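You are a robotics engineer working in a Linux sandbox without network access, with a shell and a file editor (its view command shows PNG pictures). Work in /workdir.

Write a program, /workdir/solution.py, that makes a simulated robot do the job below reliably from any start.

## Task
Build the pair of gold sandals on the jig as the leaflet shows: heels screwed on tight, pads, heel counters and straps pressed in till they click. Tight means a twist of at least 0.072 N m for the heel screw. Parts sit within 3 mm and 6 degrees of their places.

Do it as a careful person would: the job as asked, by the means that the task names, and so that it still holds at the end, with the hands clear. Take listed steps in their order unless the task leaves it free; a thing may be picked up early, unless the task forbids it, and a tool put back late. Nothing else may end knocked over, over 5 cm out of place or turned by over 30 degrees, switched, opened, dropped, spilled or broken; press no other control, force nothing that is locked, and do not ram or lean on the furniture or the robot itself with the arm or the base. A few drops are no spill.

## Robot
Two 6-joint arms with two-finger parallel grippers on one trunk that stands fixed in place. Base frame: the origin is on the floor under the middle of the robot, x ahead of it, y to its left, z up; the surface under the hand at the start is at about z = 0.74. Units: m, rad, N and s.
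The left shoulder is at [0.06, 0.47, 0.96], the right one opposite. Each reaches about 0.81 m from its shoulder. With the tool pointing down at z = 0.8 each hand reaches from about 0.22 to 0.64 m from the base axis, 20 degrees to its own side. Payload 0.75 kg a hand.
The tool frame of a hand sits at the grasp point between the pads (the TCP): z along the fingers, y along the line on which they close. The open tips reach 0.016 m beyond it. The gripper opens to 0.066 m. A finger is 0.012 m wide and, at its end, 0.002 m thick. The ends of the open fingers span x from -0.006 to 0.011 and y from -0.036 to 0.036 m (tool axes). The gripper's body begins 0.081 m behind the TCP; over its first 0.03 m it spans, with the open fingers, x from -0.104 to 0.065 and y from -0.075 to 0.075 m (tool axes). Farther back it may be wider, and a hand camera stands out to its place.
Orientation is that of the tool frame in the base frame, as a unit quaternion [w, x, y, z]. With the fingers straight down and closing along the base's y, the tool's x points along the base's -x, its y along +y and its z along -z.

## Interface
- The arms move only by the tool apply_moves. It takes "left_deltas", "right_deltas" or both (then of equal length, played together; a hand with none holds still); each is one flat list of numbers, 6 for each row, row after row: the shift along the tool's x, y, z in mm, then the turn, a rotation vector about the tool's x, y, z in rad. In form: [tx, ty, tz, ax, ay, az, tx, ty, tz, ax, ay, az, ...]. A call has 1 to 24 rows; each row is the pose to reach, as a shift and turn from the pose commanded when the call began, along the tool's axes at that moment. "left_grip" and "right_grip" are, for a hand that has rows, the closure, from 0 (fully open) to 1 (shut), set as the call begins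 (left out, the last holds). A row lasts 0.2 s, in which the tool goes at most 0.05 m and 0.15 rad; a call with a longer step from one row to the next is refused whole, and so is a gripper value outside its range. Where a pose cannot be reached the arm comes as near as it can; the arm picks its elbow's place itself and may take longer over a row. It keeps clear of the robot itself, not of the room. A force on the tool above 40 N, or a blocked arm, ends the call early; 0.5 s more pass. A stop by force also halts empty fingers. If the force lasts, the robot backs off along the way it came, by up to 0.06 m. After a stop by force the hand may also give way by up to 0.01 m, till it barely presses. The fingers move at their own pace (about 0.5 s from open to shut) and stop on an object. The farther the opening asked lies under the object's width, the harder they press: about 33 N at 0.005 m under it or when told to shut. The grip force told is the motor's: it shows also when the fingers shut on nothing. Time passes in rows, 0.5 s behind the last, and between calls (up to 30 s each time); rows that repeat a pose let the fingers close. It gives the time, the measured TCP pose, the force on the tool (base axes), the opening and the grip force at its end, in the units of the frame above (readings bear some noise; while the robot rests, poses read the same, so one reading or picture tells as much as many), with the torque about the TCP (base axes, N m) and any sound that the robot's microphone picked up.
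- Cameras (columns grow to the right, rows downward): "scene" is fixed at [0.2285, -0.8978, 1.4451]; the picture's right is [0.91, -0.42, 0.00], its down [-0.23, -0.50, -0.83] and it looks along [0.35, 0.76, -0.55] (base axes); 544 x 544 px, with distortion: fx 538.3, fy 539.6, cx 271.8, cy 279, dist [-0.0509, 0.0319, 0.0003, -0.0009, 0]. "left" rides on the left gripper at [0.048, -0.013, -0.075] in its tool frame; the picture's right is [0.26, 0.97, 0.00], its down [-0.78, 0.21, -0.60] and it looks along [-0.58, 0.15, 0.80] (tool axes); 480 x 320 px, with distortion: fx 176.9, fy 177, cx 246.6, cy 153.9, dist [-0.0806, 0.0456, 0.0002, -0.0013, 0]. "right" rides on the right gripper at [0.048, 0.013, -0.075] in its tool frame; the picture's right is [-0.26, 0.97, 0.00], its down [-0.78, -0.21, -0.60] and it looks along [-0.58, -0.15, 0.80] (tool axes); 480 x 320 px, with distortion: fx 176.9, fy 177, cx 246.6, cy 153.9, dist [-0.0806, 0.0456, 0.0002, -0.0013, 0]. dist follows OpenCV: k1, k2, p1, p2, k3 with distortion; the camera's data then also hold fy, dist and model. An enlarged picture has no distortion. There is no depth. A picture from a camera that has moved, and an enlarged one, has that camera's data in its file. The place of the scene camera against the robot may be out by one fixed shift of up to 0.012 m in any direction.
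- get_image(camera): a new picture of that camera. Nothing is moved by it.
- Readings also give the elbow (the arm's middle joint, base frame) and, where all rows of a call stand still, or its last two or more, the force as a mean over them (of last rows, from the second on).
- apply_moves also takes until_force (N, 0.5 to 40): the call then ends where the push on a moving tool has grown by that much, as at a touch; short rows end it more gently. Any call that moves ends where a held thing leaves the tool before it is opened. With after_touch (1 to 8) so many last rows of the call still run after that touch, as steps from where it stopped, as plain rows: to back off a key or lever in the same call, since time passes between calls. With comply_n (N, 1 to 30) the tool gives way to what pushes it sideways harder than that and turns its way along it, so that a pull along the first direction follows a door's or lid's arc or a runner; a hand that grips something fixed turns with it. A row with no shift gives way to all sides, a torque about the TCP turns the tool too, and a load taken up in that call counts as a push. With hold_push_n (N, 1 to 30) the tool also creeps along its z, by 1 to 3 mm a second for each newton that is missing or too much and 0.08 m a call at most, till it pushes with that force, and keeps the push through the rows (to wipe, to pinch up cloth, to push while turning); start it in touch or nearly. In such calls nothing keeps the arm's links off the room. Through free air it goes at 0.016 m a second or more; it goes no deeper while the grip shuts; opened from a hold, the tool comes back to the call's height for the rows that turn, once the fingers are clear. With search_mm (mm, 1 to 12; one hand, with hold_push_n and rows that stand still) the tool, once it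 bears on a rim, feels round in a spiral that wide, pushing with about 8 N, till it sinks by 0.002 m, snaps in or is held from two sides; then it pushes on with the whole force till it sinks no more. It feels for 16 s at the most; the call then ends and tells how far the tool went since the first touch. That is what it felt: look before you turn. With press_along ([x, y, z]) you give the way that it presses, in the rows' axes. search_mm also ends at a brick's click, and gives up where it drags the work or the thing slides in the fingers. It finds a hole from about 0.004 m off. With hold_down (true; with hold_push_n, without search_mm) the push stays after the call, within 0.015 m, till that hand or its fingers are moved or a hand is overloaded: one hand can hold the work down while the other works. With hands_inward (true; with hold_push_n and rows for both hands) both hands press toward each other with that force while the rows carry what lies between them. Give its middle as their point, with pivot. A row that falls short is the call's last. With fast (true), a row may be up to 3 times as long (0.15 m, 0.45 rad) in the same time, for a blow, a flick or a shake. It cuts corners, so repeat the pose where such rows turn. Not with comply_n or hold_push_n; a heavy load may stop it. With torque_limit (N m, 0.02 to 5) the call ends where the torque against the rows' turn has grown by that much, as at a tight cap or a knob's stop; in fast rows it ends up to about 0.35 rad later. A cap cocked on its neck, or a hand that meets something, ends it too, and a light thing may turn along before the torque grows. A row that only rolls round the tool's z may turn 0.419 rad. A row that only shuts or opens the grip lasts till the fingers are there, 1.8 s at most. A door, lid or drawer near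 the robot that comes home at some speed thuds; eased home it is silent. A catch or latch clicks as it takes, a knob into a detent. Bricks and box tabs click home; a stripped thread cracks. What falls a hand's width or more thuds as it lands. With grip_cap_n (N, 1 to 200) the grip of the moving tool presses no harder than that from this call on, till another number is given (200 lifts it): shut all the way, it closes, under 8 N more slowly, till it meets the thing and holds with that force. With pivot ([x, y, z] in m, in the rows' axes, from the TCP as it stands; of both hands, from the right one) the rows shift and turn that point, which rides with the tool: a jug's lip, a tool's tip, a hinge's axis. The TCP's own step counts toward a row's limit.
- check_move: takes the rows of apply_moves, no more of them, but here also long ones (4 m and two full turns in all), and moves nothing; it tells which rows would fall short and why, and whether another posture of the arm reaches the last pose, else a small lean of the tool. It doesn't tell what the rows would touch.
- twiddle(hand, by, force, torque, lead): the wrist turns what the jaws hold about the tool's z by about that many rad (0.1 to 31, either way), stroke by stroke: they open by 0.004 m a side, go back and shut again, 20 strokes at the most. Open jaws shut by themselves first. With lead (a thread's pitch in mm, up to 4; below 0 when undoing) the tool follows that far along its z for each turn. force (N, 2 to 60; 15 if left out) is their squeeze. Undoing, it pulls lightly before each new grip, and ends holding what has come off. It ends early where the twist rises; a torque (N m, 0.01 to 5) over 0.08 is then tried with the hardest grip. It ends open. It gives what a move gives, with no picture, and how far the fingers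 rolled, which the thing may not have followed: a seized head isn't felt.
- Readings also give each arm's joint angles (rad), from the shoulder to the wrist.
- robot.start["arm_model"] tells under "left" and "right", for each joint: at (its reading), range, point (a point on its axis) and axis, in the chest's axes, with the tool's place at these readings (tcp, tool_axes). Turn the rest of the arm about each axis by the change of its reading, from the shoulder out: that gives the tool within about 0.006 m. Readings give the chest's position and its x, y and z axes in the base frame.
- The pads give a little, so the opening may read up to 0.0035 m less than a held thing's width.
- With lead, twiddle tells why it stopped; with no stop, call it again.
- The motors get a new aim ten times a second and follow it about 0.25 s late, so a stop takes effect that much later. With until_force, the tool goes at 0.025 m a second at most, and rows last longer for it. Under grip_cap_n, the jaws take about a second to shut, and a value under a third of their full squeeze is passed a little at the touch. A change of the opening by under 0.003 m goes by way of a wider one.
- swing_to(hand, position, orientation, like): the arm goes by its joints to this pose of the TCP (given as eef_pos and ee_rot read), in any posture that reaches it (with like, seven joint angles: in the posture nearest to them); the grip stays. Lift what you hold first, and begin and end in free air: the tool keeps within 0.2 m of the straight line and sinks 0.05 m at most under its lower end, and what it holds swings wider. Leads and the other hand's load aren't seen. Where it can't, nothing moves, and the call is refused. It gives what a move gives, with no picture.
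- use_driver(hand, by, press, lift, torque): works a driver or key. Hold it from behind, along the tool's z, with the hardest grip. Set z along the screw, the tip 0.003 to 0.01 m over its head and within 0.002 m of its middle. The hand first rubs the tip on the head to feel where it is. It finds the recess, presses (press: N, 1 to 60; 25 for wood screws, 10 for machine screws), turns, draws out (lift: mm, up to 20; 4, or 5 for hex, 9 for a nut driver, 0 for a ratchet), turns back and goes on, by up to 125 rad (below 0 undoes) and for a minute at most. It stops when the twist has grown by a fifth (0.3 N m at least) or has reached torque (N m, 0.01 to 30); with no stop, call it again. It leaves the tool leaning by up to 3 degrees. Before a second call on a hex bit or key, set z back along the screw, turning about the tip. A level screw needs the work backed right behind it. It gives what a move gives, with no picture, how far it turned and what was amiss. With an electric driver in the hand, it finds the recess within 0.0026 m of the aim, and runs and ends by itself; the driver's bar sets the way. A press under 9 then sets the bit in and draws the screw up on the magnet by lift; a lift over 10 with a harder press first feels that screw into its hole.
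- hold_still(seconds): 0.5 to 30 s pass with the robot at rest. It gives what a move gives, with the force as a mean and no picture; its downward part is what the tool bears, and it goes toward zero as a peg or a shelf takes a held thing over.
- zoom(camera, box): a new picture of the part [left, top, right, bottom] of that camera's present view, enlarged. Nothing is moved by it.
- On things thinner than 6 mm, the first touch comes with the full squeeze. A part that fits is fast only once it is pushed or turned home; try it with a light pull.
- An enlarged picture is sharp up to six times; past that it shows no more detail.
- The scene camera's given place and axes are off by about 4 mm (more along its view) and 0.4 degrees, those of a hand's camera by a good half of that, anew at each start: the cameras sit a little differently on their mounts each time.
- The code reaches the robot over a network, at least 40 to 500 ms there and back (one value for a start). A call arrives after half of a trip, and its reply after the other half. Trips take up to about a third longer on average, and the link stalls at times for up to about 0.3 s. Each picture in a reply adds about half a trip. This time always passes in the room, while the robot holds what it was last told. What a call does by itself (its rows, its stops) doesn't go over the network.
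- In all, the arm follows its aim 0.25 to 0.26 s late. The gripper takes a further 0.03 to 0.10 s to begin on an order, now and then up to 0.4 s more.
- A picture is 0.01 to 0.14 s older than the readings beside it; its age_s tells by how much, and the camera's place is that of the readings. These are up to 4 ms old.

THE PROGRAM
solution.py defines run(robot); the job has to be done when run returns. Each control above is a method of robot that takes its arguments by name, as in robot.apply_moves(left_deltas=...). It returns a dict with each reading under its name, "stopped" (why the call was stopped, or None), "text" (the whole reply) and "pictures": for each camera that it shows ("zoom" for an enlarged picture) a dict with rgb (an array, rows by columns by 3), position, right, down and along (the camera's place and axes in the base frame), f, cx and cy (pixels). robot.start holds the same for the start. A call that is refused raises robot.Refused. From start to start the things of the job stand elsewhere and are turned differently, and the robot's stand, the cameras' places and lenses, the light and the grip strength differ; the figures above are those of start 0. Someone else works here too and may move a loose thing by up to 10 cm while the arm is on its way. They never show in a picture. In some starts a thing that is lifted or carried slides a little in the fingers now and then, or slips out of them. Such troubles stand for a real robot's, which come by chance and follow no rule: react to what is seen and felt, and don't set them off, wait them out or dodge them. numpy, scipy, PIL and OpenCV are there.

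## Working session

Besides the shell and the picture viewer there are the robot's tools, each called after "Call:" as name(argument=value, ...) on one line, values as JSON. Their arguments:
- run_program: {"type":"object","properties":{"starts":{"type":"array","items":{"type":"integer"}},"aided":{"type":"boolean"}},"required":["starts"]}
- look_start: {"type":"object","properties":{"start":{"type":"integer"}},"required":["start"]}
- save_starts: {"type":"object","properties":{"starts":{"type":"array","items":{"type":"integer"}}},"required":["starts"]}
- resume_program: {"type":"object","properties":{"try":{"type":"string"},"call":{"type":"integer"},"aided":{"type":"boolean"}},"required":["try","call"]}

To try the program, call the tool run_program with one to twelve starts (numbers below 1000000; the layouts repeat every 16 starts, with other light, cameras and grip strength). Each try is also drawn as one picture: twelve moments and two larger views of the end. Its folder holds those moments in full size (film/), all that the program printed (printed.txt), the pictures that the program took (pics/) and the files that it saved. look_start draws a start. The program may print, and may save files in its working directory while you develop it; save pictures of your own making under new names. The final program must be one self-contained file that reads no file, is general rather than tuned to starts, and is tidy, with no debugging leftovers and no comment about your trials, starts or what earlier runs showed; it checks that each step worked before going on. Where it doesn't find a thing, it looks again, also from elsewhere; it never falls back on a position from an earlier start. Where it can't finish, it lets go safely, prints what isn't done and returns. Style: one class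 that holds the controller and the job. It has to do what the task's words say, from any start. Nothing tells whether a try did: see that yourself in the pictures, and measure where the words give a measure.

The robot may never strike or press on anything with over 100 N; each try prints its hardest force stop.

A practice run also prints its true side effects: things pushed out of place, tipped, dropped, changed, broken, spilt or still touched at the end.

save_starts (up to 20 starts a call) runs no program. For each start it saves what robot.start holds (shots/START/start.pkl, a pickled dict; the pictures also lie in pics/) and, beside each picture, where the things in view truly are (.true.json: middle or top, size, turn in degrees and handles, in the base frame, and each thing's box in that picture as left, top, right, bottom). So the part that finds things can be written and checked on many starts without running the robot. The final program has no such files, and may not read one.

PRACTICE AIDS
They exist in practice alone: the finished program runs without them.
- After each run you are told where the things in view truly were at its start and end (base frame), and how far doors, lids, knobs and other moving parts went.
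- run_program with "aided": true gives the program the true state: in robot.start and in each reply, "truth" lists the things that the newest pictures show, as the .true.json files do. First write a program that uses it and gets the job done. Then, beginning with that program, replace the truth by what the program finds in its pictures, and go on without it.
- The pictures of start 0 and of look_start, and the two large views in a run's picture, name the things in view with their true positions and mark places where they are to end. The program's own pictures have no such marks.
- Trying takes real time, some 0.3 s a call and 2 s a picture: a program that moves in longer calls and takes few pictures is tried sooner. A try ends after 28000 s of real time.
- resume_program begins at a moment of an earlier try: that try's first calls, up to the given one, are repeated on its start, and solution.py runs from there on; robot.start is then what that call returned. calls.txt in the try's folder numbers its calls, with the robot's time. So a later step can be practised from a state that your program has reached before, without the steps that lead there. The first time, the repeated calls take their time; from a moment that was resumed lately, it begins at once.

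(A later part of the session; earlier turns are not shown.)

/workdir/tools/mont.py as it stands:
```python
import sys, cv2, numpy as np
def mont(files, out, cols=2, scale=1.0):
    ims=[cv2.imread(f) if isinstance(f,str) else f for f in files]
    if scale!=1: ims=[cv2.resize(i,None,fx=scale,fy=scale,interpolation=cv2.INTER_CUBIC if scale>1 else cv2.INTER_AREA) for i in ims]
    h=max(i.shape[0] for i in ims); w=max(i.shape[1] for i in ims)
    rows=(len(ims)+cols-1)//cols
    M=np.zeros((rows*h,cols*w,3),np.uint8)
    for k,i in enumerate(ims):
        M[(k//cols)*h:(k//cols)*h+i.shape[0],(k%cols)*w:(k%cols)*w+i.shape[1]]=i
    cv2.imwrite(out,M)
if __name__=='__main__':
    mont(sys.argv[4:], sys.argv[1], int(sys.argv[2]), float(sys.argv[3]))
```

Call:
resume_program(try="060_start69", call=1227, aided=true)

```text
start 69: the program ran to its end; ended at 2212 s after 654 calls; force stops 0; side effects: none; picture: runs/062_start69/film.png
truly, at the start (base frame, m): block heel middle [0.635, 0.362, 0.765], turned 98.0 degrees; left sandal sole middle [0.555, 0.07, 0.775], turned -90.0 degrees; block heel middle [0.431, 0.237, 0.774], turned -65.0 degrees; right sandal sole middle [0.555, -0.29, 0.775], turned -90.0 degrees; heel screw middle [0.609, 0.296, 0.758], turned -1.0 degrees; heel pad middle [0.415, 0.175, 0.761], turned -90.0 degrees; heel counter middle [0.687, 0.162, 0.77], turned -90.0 degrees; wide strap middle [0.759, 0.269, 0.764], turned -158.0 degrees; bow strap middle [0.448, 0.332, 0.76], turned 29.0 degrees; heel screw middle [0.578, 0.288, 0.758], turned -132.0 degrees; heel pad middle [0.415, -0.395, 0.761], turned -90.0 degrees; heel counter middle [0.768, -0.389, 0.76], turned 62.0 degrees; wide strap middle [0.547,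 -0.407, 0.773], turned 64.0 degrees; bow strap middle [0.66, -0.395, 0.771], turned -90.0 degrees; sandal kit board middle [0.54, -0.11, 0.767], turned -90.0 degrees; sandal jig middle [0.555, -0.11, 0.756], turned -90.0 degrees
truly, at the end (base frame, m): block heel middle [0.466, -0.166, 0.782], turned -89.0 degrees; left sandal sole middle [0.557, -0.055, 0.783], turned -90.0 degrees; block heel middle [0.465, -0.056, 0.782], turned -85.0 degrees; right sandal sole middle [0.558, -0.166, 0.783], turned -91.0 degrees; heel pad middle [0.466, -0.055, 0.814], turned -58.0 degrees; heel counter middle [0.688, 0.162, 0.77], turned -90.0 degrees; wide strap middle [0.759, 0.269, 0.764], turned -158.0 degrees; bow strap middle [0.448, 0.332, 0.76], turned 29.0 degrees; heel screw middle [0.468, -0.166, 0.804], turned -156.0 degrees; heel counter middle [0.768, -0.389, 0.76], turned 62.0 degrees; wide strap middle [0.548, -0.407, 0.773], turned 64.0 degrees; bow strap middle [0.661, -0.395, 0.771], turned -90.0 degrees; sandal kit board middle [0.541, -0.11, 0.767], turned -90.0 degrees; sandal jig middle [0.558, -0.111, 0.756], turned -90.0 degrees; sandal leaflet middle [0.849, -0.031, 0.873], turned -92.0 degrees
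l start [-0.2  0.4] screw -115.0 heel 2.0 sole -1.0
   mid -75.0 3.0; l back [0.  0.3] screw -95.0 heel 3.0 sole 0.0
   mid 72.0 4.0; l back [ 0.3 -0.4] screw -97.0 heel 3.0 sole 0.0
   mid 71.0 4.0; l back [0.2 0.7] screw -98.0 heel 3.0 sole -1.0
   mid 70.0 3.0; l back [0.3 0.4] screw -99.0 heel 3.0 sole -1.0
   mid 16.0 4.0; l back [0.3 0.5] screw -98.0 heel 3.0 sole -1.0
   mid 69.0 5.0; l back [0.1 0.1] screw -88.0 heel 4.0 sole 0.0
   mid 74.0 6.0; l back [0.2 0.6] screw -92.0 heel 5.0 sole 0.0
   mid 19.0 5.0; l back [0.1 0.8] screw -99.0 heel 4.0 sole -1.0
   mid 69.0 5.0; l back [0.3 0.6] screw -97.0 heel 4.0 sole -1.0
   mid 69.0 5.0; l back [0.3 0.6] screw -88.0 heel 4.0 sole 0.0
r start [-0.   0.6] screw 175.0 heel 2.0 sole -1.0
   mid -38.0 4.0; stopped in row 6 (right hand): the held thing left the tool;
r back [0.7 0.6] screw -60.0 heel 2.0 sole -1.0
   mid 114.0 3.0; r back [0.2 0.6] screw -90.0 heel 2.0 sole 0.0
   mid 84.0 3.0; r back [0.2 0.7] screw -119.0 heel 1.0 sole 0.0
   mid 54.0 2.0; r back [0.5 0.5] screw -146.0 heel 3.0 sole 0.0
   mid 11.0 4.0; r back [0.7 0.5] screw -156.0 heel 4.0 sole 0.0
   mid 17.0 4.0; r back [0.5 0.2] screw -169.0 heel 2.0 sole 0.0
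stopped in row 5 (right hand): the held thing left the tool;
r back [ 0.5 -0.6] screw -158.0 heel 2.0 sole 0.0
   mid 11.0 4.0; stopped in row 9 (right hand): the held thing left the tool;
r back [ 0.6 -0.6] screw -147.0 heel 2.0 sole 0.0
   mid 25.0 4.0; r back [0.6 0.5] screw -156.0 heel 1.0 sole -1.0
pads [True]
```

```bash
cd /workdir; sed -n '/^def screw_shape/,/^def /p' src/c_models.py; a=$(ls runs/062_start69/v/*screw.jpg | sed -n 2p); b=$(ls runs/060_start69/v/12*screw.jpg | head -1); echo $a $b; python tools/mont.py tmp/a.png 1 1.4 $a $b; grep -h "heard" runs/062_start69/log.txt; tail -12 runs/062_start69/log.txt | cut -c1-200
```

```text
def screw_shape():
    profile = [(1.7, -15), (2.4, -14), (2.4, 0), (4.5, 0), (4.5, 2.8), (3.6, 4)]
    return mesh(turned(0, 0, profile, STEEL, 16, 70))


def pad_shape():
runs/062_start69/v/1237_screw.jpg runs/060_start69/v/1212_screw.jpg
   #1863 apply_moves: heard: snap
   #1864 apply_moves: heard: pop
   #1878 apply_moves: heard: snap
#1838 t2157    meas measure_in_hand 1 0.87 [ 0.1  0.  -0.1 -0.   0.  -0.6]
#1842 t2164    meas gauge 2 0.91 [-2.7  1.1 -0.4  0.6  0.4  0.9]
#1845 t2165    meas gauge 2 0.92 [-0.2  0.1  0.3  0.   0.2  1.6]
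#1848 t2167    meas gauge 2 0.90 [-0.6  0.1 -0.1  0.  -0.1  0.4]
   #1863 apply_moves: heard: snap
#1863 t2179   creep 13 (-0.5 -0.2 5.6|2)(-0.5 0.1 3.7|2)(-0.1 -0.2 3.5|2)(-0.1 -0.1 3.3|2)(-0.1 -0.2 1.9|3)(0.0 -0.2 1.4|3)(0.8 -0.4 1.1|2)(0.8 -0.4 1.1|3)(0.3 -0.7 0.7|3)
   #1864 apply_moves: heard: pop
#1868 t2185    meas gauge 2 0.80 [ 0.1 -0.2 -0.6  0.1  0.7  2.6]
#1868 t2185   sits pad left [ 0.2 -0.5  0.1  0.2  0.7 -0. ] False ([-73, 55, 74], -59.0, 0)
#1868 t2185 STEP pad ['left', 'right']
   #1878 apply_moves: heard: snap
#1878 t2202   creep 6 (2.1 -0.5 7.2|1)(0.1 -1.2 3.4|-0)(0.4 -0.6 3.4|2)(0.0 0.1 3.0|1)(0.2 1.1 2.0|3)(0.2 1.5 1.5|7)
```

View /workdir/tmp/a.png

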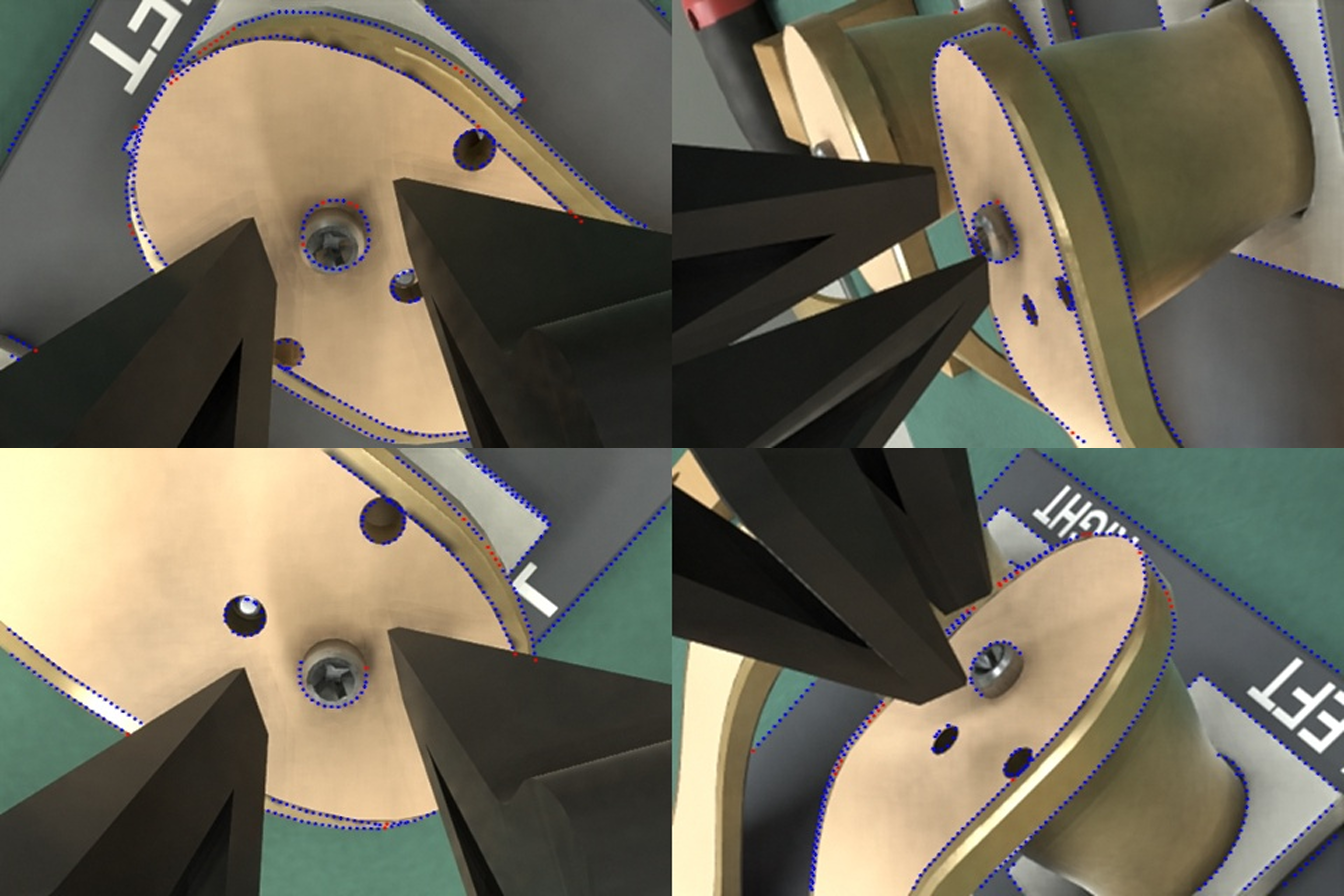

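```bash
cd /workdir; ls; wc -l src/*.py
```

```text
exp
pics
runs
shots
solution.py
src
start0
tmp
tools
    82 src/a_geom.py
   170 src/b_mesh.py
   193 src/c_models.py
   262 src/d_vision.py
   145 src/e_arm.py
   304 src/f_plan.py
   332 src/g_find.py
   340 src/j_core.py
   263 src/k_see.py
    98 src/l_choose.py
   473 src/m_handle.py
  2662 total
```

```bash
cd /workdir; cat src/m_handle.py
```

```text
    # ------------------------------------------------------------ handling

    def attach(self, arm, part):
        hang(part, node(tool_at(arm, arm.joints)))
        arm.held = part

    def detach(self, arm):
        hang(arm.held, None)
        arm.held = None

    def close_in(self, arm, part, grasp):
        """Bring the open fingers to their place on a part, after a last look at where it is."""
        tool, giver = world(part) @ grasp.tool[0], self.holder(part)
        arm.opening = grasp.opening[0]
        self.approach(arm, tool @ pose(-0.045 * EZ), tool, arm.opening)
        if self.measure(self.glance([arm], part), part, (1.5, 1.5) if giver else ((1.5, 1.5, 0.4), 1.5)) < SEEN:
            part.in_doubt = True
            raise RuntimeError("the %s is not where it was" % part.kind.name)
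        tool = world(part) @ grasp.tool[0]
        self.glide(arm, tool @ pose(-0.02 * EZ))
        self.settle(arm, tool @ pose(-0.016 * EZ), (1.5, 1.5), tries=2)
        return tool

    def pinch_part(self, arm, part, grasp):
        """Shut the fingers on a part, and see that they hold something of its width."""
        part.missed.append(grasp.tool[0])
        tool = self.close_in(arm, part, grasp)
        self.glide(arm, shifted(tool, MM * EZ), 0.004)
        self.settle(arm, tool, (0.8, 0.7))
        self.grip(arm, 0)
        if max(0.8 * MM, 0.5 * grasp.width[0] - 2 * MM) < arm.gap < grasp.width[0] + 4 * MM:
            part.missed.pop()
            return
        part.in_doubt = True
        self.grip(arm, arm.opening)
        self.back_off(arm)
        raise RuntimeError("the fingers missed the " + part.kind.name)

    def measure_in_hand(self, arm):
        """Find out how a part sits in the fingers, with the other camera too if need be."""
        part = arm.held
        views = self.glance([arm], part)
        if self.measure(views, part, (1.5, 6), reaches=(24, 14, 8, 4)) < RECOGNISED:
            point = middle_of(part)
            views += self.inspect(point, 1.2 * part.shape.radius + 0.015, 2, part,
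                                  [unit(views[0].camera.local[:3, 3] - point)])
            if self.measure(views, part, (4, 15), reaches=(24, 14, 8, 4)) < RECOGNISED:
                found = recognise(views, self.bodies(part), [part.kind], point)
                if found.share < SEEN:
                    self.put_down(arm)
                    raise RuntimeError("the %s sits askew in the fingers" % part.kind.name)
                part.local = inv(part.parent.local) @ found.local
        part.in_doubt = False

    def pick(self, arm, part, grasp):
        self.pinch_part(arm, part, grasp)
        self.attach(arm, part)
        tool = tool_at(arm, arm.joints)
        self.glide(arm, shifted(tool, 0.012 * EZ), 0.003)
        self.follow(arm, [self.raised(arm, arm.joints, tool[2, 3] + rise) for rise in (0.025, 0.045)], 0.012)
        self.measure_in_hand(arm)

    def hand_over(self, taker, part, grasp, frame):
        giver = self.other(taker)
        self.approach(giver, frame @ inv(part.local), frame @ inv(part.local))
        self.measure_in_hand(giver)
        self.pinch_part(taker, part, grasp)
        self.detach(giver)
        self.attach(taker, part)
        self.grip(giver, giver.opening)
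        self.back_off(giver, 0.055)
        self.park(giver)
        self.measure_in_hand(taker)

    def free_spot(self, arm):
        """A pose on the board for what the arm holds, upright or with its top towards the arm."""
        part, grasp, side = arm.held, self.present_grasp(arm), SIDE[arm.hand]
        if part.kind.name.endswith("sole") and not any(other.parent is part for other in self.parts):
            stand = STANDS[part.kind.name.split()[0]]
            if (room(carried(stand, part.shape.balls), self.known(part), 0.01) > 3 * MM
                    and effort(arm, grasp, stand[None], self.bodies(part)).min() < np.inf):
                return stand
        turns = np.vstack([[pose(turn=EZ * angle) for angle in around(12)], ALL_TURNS]) @ pose(-part.shape.middle)
        frames = np.array([shifted(turn, (x, side * y, (MAT_TOP - 1) * MM - lowest(carried(turn, part.shape.balls))))
                           for x in (-0.12, -0.02, 0.05, 0.1) for y in (0.16, 0.21, 0.34) for turn in turns])
        wanted = unit(arm.base[:3, 3] - frames[:, :3, 3])
        cost = (strain(arm, frames @ grasp.tool[0]) - 0.7 * np.sum(frames[:, :3, 2] * wanted, 1)
                - (frames[:, 2, 2] > 0.999) + 0.3 * RANDOM.random(len(frames)))
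        for k in np.argsort(cost)[:min(600, np.sum(cost < np.inf))]:
            balls = carried(shifted(frames[k], 6 * MM * EZ), part.shape.balls)
            if (np.all(np.abs(balls[:, :2]) < MAT_HALF) and room(balls, self.bodies(part), 0.01) > 4 * MM
                    and room(balls, self.bodies(part, self.table, self.board), 0.02) > 0.012
                    and effort(arm, grasp, frames[k][None], self.bodies(part)).min() < np.inf):
                return frames[k]
        raise RuntimeError("no room to put the %s down" % part.kind.name)

    def put_down(self, arm):
        part, tool = arm.held, self.free_spot(arm) @ inv(arm.held.local)
        self.approach(arm, shifted(tool, 0.04 * EZ), tool)
        self.glide(arm, tool, 0.006)
        self.detach(arm)
        part.in_doubt = True
        self.grip(arm, arm.opening)
        self.back_off(arm)

    def fetch(self, part, goal):
        """Get a part into a hand that can put it in. Gives that arm."""
        for _ in range(6):
            arm = self.holder(part)
            if arm is not None and self.goal_costs(arm, part, self.present_grasp(arm), goal)[0][0] < PASS_COST + 2:
                return arm
            cost, run = self.plan(part, goal)
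            if arm is None and run:
                self.pick(run[0][0], part, run[0][1])
            elif len(run) > 1:
                self.hand_over(run[1][0], part, *run[1][1:])
            elif cost < np.inf:
                return arm
            else:
                break
        part.in_doubt = True
        if self.holder(part) is not None:
            part.missed.append(inv(part.local))
            self.put_down(self.holder(part))
        raise RuntimeError("no way to bring the %s to its place" % part.kind.name)

    # ------------------------------------------------------------ fitting

    def marks(self, step, side):
        """The things against which the part of a step is lined up."""
        return [self.jig] + ([] if step == "heel" else [self.shoes[side]["heel" if step == "sole" else "sole"]])

    def gauge(self, arms, part, step, side, doubt=(3, 6)):
        """Measure a part against its shoe. Gives its seat, turned as the part is."""
        lead, radius = apply(world(part), part.kind.lead), min(part.shape.radius + 0.012, 0.05)
        views = [self.snap(arm, lead + 0.25 * radius * EZ, radius) for arm in arms]
        if step == "sole":
            views += self.glance(arms, part)
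        if self.measure(views, part, doubt, self.marks(step, side)) < SEEN:
            part.in_doubt = True
            raise RuntimeError("the %s is not seen where it should be" % part.kind.name)
        return self.nearest_seat(part, step, side)

    def nearest_seat(self, part, step, side):
        seat = min(self.seat(step, side) @ part.kind.turns, key=lambda frame: apart(frame, world(part))[1])
        return seat @ pose(turn=rotvec(inv(seat) @ world(part)) * EZ * (len(part.kind.turns) > 2))

    def insert(self, arm, part, step, side):
        """Put a held part into its place and let go of it there."""
        kind, above = part.kind, (part.kind.entry + 9 * MM) * EZ
        seat = self.goal_costs(arm, part, self.present_grasp(arm), self.seat(step, side))[1][0]
        self.approach(arm, shifted(seat, above + 0.025 * EZ) @ inv(part.local), seat @ inv(part.local))
        self.measure_in_hand(arm)
        self.glide(arm, shifted(seat, above + 3 * MM * EZ) @ inv(part.local))
        spots = kind.lead + np.outer((0, 1, -1), min(kind.shape.radius / 2, 0.02) * EY)
        arms = self.watch(arm, apply(seat, np.vstack([spots + kind.entry * EZ, spots + above])), part)
        for aside in ((0, 0), (0, 0), (0.7, 0), (-0.35, 0.6), (-0.35, -0.6)):
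            for _ in range(3):
                seat = self.gauge(arms, part, step, side)
                wrong = offset(world(part) @ pose(kind.lead), shifted(seat, above) @ pose(kind.lead))
                if np.hypot(*wrong[:2]) < 2.5 * MM and wrong[2] > -3 * MM and np.linalg.norm(wrong[3:]) < 2 * DEG:
                    break
                self.glide(arm, shifted(seat, above) @ inv(part.local), 0.004)
            tool = shifted(seat, np.r_[aside, 0] * MM) @ inv(part.local)
            height = self.creep(arm, tool, apply(part.local, kind.lead), kind.entry, kind.proud + 0.2 * MM)
            if part.fast or height < max(kind.entry - 2.5 * MM, 3 * MM) - 0.4 * kind.proud:
                break
            self.glide(arm, shifted(tool_at(arm, arm.joints), above - height * EZ), 0.004)
        else:
            part.missed.append(inv(part.local))
            self.put_down(arm)
            raise RuntimeError("the %s does not go in" % kind.name)
        if part.fast or step in CLICKING and central(self.present_grasp(arm), kind.lead)[0]:
            self.bear_down(arm, part)
        self.detach(arm)
        if step == "screw":
            part.local = seat
        self.grip(arm, arm.opening)
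        self.back_off(arm)
        self.check(arms, part, step, side)

    def bear_down(self, arm, part):
        """Press on a part harder and harder till it clicks. A light push stays, for letting go.

        A pad comes off again under a small shove, so the arm stirs no more than it must on it.
        """
        start, force = tool_at(arm, arm.joints), -1
        while force < 20 and not part.fast and apart(tool_at(arm, arm.joints), start)[0] < 5 * MM:
            force += 3
            self.push(arm, force, apply(world(part), part.kind.lead))
        if force > 5 or part.kind.name != "pad":
            self.push(arm, 3.5, apply(world(part), part.kind.lead))

    def accept(self, part, step, side, leniency=1.0):
        """Count a part as put in if it sits in its place. From the screw on, all ride on the sole."""
        shoe, wrong = self.shoes[side], offset(world(part), self.nearest_seat(part, step, side))
        sizes = np.abs([np.hypot(*wrong[:2]) / MM, wrong[2] / MM, np.hypot(*wrong[3:5]) / DEG, wrong[5] / DEG])
        if self.holder(part) is not None or np.any(sizes / leniency > FITS[step]):
            return False
        shoe[step], part.fast = part, part.fast or step in ("heel", "sole")
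        for name in shoe.keys() - {"sole"} if "screw" in shoe else ():
            hang(shoe[name], shoe["sole"])
        return True

    def check(self, arms, part, step, side):
        """See that a part has clicked or at least sits in its place; if not, it counts as loose."""
        self.shoes[side].pop(step, None)
        if part.fast:
            part.local, part.parent = self.nearest_seat(part, step, side), None
        else:
            self.gauge(arms, part, step, side, (1.5, 3))
        if not self.accept(part, step, side):
            raise RuntimeError("the %s does not sit right" % part.kind.name)

    def touch(self, arm, tool, distance=0.03):
        """Set the shut fingertips on something, coming along the fingers from a distance."""
        arm.opening = 2 * MM
        self.approach(arm, shifted(tool, 7 * MM * EZ) @ pose(-distance * EZ), tool, arm.opening)
        self.glide(arm, shifted(tool, 7 * MM * EZ))
        self.creep(arm, tool, TIP, 0, -3 * MM)

    def press(self, step, side):
        """Press a part that stands in its holes till it clicks."""
        part = self.shoes[side][step]
        ways = part.kind.presses
        own = ways.cost + sum(1.0 * alike(ways, tool) for tool in part.missed)
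        costs = np.array([own + effort(arm, ways, world(part)[None], self.bodies(part))[0]
                          for arm in self.arms.values()])
        if costs.min() == np.inf:
            raise RuntimeError("no way to press the " + step)
        hand, k = np.unravel_index(costs.argmin(), costs.shape)
        arm, way = self.arms[HANDS[hand]], ways[[k]]
        part.missed.append(way.tool[0])
        if way.width[0] > 0:
            self.pinch_part(arm, part, way)
            self.bear_down(arm, part)
            self.grip(arm, arm.opening)
        else:
            self.touch(arm, world(part) @ way.tool[0])
            self.bear_down(arm, part)
            self.nudge(arm, np.r_[0.012 * EZ, 0, 0, 0], TIP)
        self.back_off(arm)
        self.check(self.watch(arm, middle_of(part)[None], part), part, step, side)
        if not part.fast:
            raise RuntimeError("the %s has not clicked in" % step)

    def over_screw(self, screw):
        """The arm that stands best on a screw, upright but not stretched, and the axes of its tool there."""
        best = (np.inf,)
        for lean, arm in itertools.product(np.arange(15), self.free_arms(middle_of(screw))):
            outward = unit((middle_of(screw) - arm.base[:3, 3]) * (1, 1, 0))
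            axes = rot(np.cross(outward, EZ) * lean * DEG) @ facing(-EZ, np.cross(EZ, outward))
            joints = joints_for(arm, np.array([pose(middle_of(screw) + rise * EZ, axes) @ pose(-SPINDLE)
                                               for rise in (0, 0.02)]))
            cost = (lean / 5) ** 2 + (max(0.95 - joints[0, 2], 0) / 0.2) ** 2
            if leeway(joints).min() > 0.02 and cost < best[0]:
                best = (cost, arm, axes)
        if best[0] == np.inf:
            raise RuntimeError("the screw is out of reach")
        return best[1:]

    def steady(self, arm, side):
        """Hold the front of a sole down with the shut fingertips, if the other arm leaves room."""
        sole, ways, other = self.shoes[side]["sole"], pokes(TOE_TOP), self.other(arm)
        frames = world(sole) @ [pose(x * MM * EX) for x in (140, 165)]
        cost = (ways.cost + effort(arm, ways, frames, self.bodies(sole))).ravel()
        tools, there = (frames[:, None] @ ways.tool).reshape(-1, 4, 4), arm_balls(other, other.joints)
        for k in np.flatnonzero(cost < LAST_RESORT):
            clear = between(arm_balls(arm, joints_for(arm, tools[k])), there)
            cost[k] += 100 * max(0.05 - clear, 0) + overdrawn(clear - 0.025, 0)
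        tool = tools[cost.argmin()]
        before = joints_for(arm, shifted(tool, 7 * MM * EZ) @ pose(-0.07 * EZ))
        if cost.min() < LAST_RESORT and self.route(arm, before) is None:
            self.park(arm)
        if cost.min() < LAST_RESORT and self.route(arm, before) is not None:
            self.touch(arm, tool, 0.07)
            self.push(arm, 6, apply(tool, TIP))
            arm.task = "steadying"

    def screw_hole(self, side):
        return apply(world(self.shoes[side]["sole"]), SEAT_TOP * MM * EZ)

    def find_head(self, arms, side):
        """Measure where a screw's head is now. Gives a close picture of its top."""
        screw = self.shoes[side]["screw"]
        screw.local[2, 3] = SEAT_TOP * MM + max(RUN_DOWN - screw.turned, 0) * THREAD
        views = [self.snap(arm, world(screw)[:3, 3], 0.03) for arm in arms]
        self.measure(views, screw, ((1.2, 1.2, 0.3), 0.5), self.marks("screw", side))
        close = self.snap(arms[0], world(screw)[:3, 3])
        close.camera = views[0].camera
        return head_patch(close, screw)

    def on_screw(self, arm, axes, side, height):
        """The tool's pose with its tips so high over the sole, and its last joint as it is."""
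        place = np.r_[world(self.shoes[side]["screw"])[:2, 3], self.screw_hole(side)[2] + height]
        joints = np.r_[joints_for(arm, pose(place, axes) @ pose(-SPINDLE))[:5], arm.joints[5]]
        return pose(place, tool_at(arm, joints)[:3, :3]) @ pose(-SPINDLE)

    def take_head(self, arm, axes, side):
        """Set the fingertips on the sole round a screw's head and shut them. Tells whether they hold it.

        They keep the sole pressed down, lest the thread drag the heel round under it, and a little
        along their own lean, lest they tip the shoe.
        """
        self.settle(arm, self.on_screw(arm, axes, side, OVER_HEAD), (2, 2.5), SPINDLE, 2)
        tool = self.on_screw(arm, axes, side, 0)
        self.creep(arm, tool, SPINDLE, 2 * MM, -4 * MM)
        across, along, _ = self.miss(arm, tool, SPINDLE)[:3] * (1, 1, 0) @ tool[:3, :3]
        print("      off %.1f %.1f" % (across / MM, along / MM))  # DEV
        if abs(across) > 2 * MM or abs(along) > 3 * MM:
            return False
        centred = arm.joints + small_move(arm, self.miss(arm, tool, SPINDLE) * (1, 1, 0, 0, 0, 0), SPINDLE)
        way = 1.3 * axes[:, 2] * (1, 1, 0) + 0.04 * EX - EZ
        self.follow(arm, [centred], 0.004, force=8 * way, point=apply(tool, SPINDLE))
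        self.grip(arm, 0)
        self.follow(arm, [centred], 0.004, force=13 * way, point=apply(tool, SPINDLE))
        return 6 * MM < arm.gap < 11 * MM

    def stroke(self, arm, axes, side):
        """Turn a screw on, near its end only by an eighth of a turn. Gives how far the fingers turned."""
        screw, by = self.shoes[side]["screw"], 0.0
        if self.take_head(arm, axes, side):
            start = rolled(arm)
            # The robot ends the move if the head slips out of the fingers.
            with contextlib.suppress(RuntimeError):
                self.roll(arm, np.clip(RUN_DOWN + 2 - screw.turned, SHORT_STROKE, LONG_STROKE))
            by = rolled(arm) - start
        screw.turned += by
        print("      %.1f 0 %.1f" % (screw.turned, arm.gap / MM), self.near("screw", screw), self.near("heel", screw)[1:])  # DEV
        self.follow(arm, [arm.joints], 0.004, arm.opening)
        self.glide(arm, self.on_screw(arm, axes, side, OVER_HEAD), 0.004)
        if not arm.aim_known:
            self.swing(arm, arm.joints)
        self.roll(arm, STROKE_START - rolled(arm))
        return by

    def tighten(self, side):
        """Run a screw down with the fingers, till its cross has twice stayed behind their hardest grip.

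        The twist at which they slip lies well over the one asked for.
        """
        screw = self.shoes[side]["screw"]
        arm, axes = self.over_screw(screw)
        over = pose(world(screw)[:3, 3], axes) @ pose(-SPINDLE)
        arm.task, arm.opening, helper, self.shaken = "turning", 0.018, self.other(arm), True
        self.approach(arm, shifted(over, 0.016 * EZ), over, arm.opening)
        self.roll(arm, STROKE_START - rolled(arm))
        self.settle(arm, self.on_screw(arm, axes, side, OVER_HEAD), (2, 2.5), SPINDLE, 2)
        shank = self.screw_hole(side) + np.outer((2, 5, 8), MM * EZ)
        arms = self.watch(arm, shank, screw)
        head, slips = self.find_head(arms, side), 0
        print("      lean %.0f" % (math.acos(min(-axes[2, 2], 1)) / DEG))  # DEV
        if np.hypot(*axes[:2, 2]) > TIPPING_LEAN:
            self.steady(helper, side)
        for _ in range(22):
            by = self.stroke(arm, axes, side)
            before, head = head, self.find_head(arms[:1] if helper.task else arms, side)
            slips += abs(by - SHORT_STROKE) < 0.2 and unturned(before, head)
            if slips == 2 or screw.turned > RUN_DOWN + 9:
                break
        self.back_off(arm, 0.025)
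        if helper.task:
            self.back_off(helper, 0.08)
            arms = self.watch(arm, shank, screw)
        arm.task = helper.task = None
        self.gauge(arms, screw, "screw", side, ((1.5, 1.5, 3), 1))
        proud = screw.local[2, 3] - SEAT_TOP * MM
        if slips < 2 or proud > 1.3 * MM:
            screw.turned = RUN_DOWN - proud / THREAD
            raise RuntimeError("the screw does not get tight")
        screw.local, screw.fast = pose(SEAT_TOP * MM * EZ), True

    # ------------------------------------------------------------ the job

    def undone(self):
        """The steps that are left, in the leaflet's order, each with the shoes that need it."""
        left = [(step, [side for side, shoe in self.shoes.items() if step not in shoe or not shoe[step].fast])
                for step in STEPS]
        return [(step, sides) for step, sides in left if sides]

    def free_hands(self):
        """After a mishap, take note of what has been dropped and bring the hands into free air."""
        for arm in self.arms.values():
            if arm.held is not None and arm.held.fast:
                self.detach(arm)
        for arm in filter(dropped, self.arms.values()):
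            part, middle = arm.held, middle_of(arm.held)
            self.detach(arm)
            floor = support(middle[None], [body for body in self.known(part) if CREAM in body.shape.paint])[0]
            part.local, part.in_doubt = shifted(part.local, (floor + 0.012 - middle[2]) * EZ), True
        for arm in sorted(self.arms.values(), key=lambda arm: arm.held is not None):
            arm.task = None
            if arm.held is None and self.clearance(arm, arm_balls(arm, arm.joints), 0.02)[:2].min() < 0.008:
                self.grip(arm, arm.opening)
                self.back_off(arm)
            if not arm.aim_known:
                tool = tool_at(arm, arm.joints)
                self.follow(arm, [self.raised(arm, arm.joints, tool[2, 3] + rise) for rise in (0.015, 0.04)], 0.006)
                self.swing(arm, arm.joints)

    def get_ready(self):
        """Make sure of whatever is in doubt, and of the parts for the next step."""
        self.free_hands()
        for side in HANDS:
            if self.shaken and "sole" in self.shoes[side]:
                self.look_over(side)
        self.shaken = False
        for part in [part for part in self.parts if part.in_doubt]:
            if self.holder(part) is None:
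                self.find_again(part)
            else:
                self.measure_in_hand(self.holder(part))
        if any(kind.name.endswith(step) for kind in self.missing() for step, _ in self.undone()[:1]):
            self.search_bench()

    def advance(self):
        """Do the next thing that the leaflet asks for."""
        step, sides = self.undone()[0]
        begun = [side for side in sides if step in self.shoes[side]]
        laden = [arm for arm in self.arms.values()
                 if arm.held is not None and (begun or not arm.held.kind.name.endswith(step))]
        if laden:
            self.put_down(laden[0])
        elif begun and step == "screw":
            self.tighten(begun[0])
        elif begun:
            self.press(step, begun[0])
        elif not any(self.accept(part, step, side) for side in sides for part in self.spare(step)):
            side, part = self.choose(step, sides)
            self.insert(self.fetch(part, self.seat(step, side)), part, step, side)

    def start_up(self):
        self.find_board()
        for arm in self.arms.values():
            self.survey(arm)
        for arm in self.arms.values():
            self.swing(arm, arm.joints)

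    def build(self):
        """Work through the leaflet, and look the shoes over after each mishap and at the end."""
        self.start_up()
        mishaps = collections.Counter()
        while self.undone() or self.shaken:
            try:
                self.get_ready()
                if self.undone():
                    self.advance()
                    self.shaken = self.shaken or not self.undone()
            except self.troubles as trouble:
                print("Mishap:", trouble)
                self.mishap()  # DEV
                self.shaken = True
                mishaps[len(self.undone())] += 1
                if max(mishaps.values()) > PATIENCE:
                    raise

    def run(self):
        try:
            self.build()
        except self.troubles as trouble:
            print("Giving up:", trouble)
        for arm in self.arms.values():
            with contextlib.suppress(*self.troubles):
                self.free_hands()
                if arm.held is not None:
                    self.put_down(arm)
                self.park(arm)
        for step, sides in self.undone():
            print("Not done: %s of the %s sandal" % (step, " and the ".join(sides)))


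def run(robot):
    Cobbler(robot).run()
```

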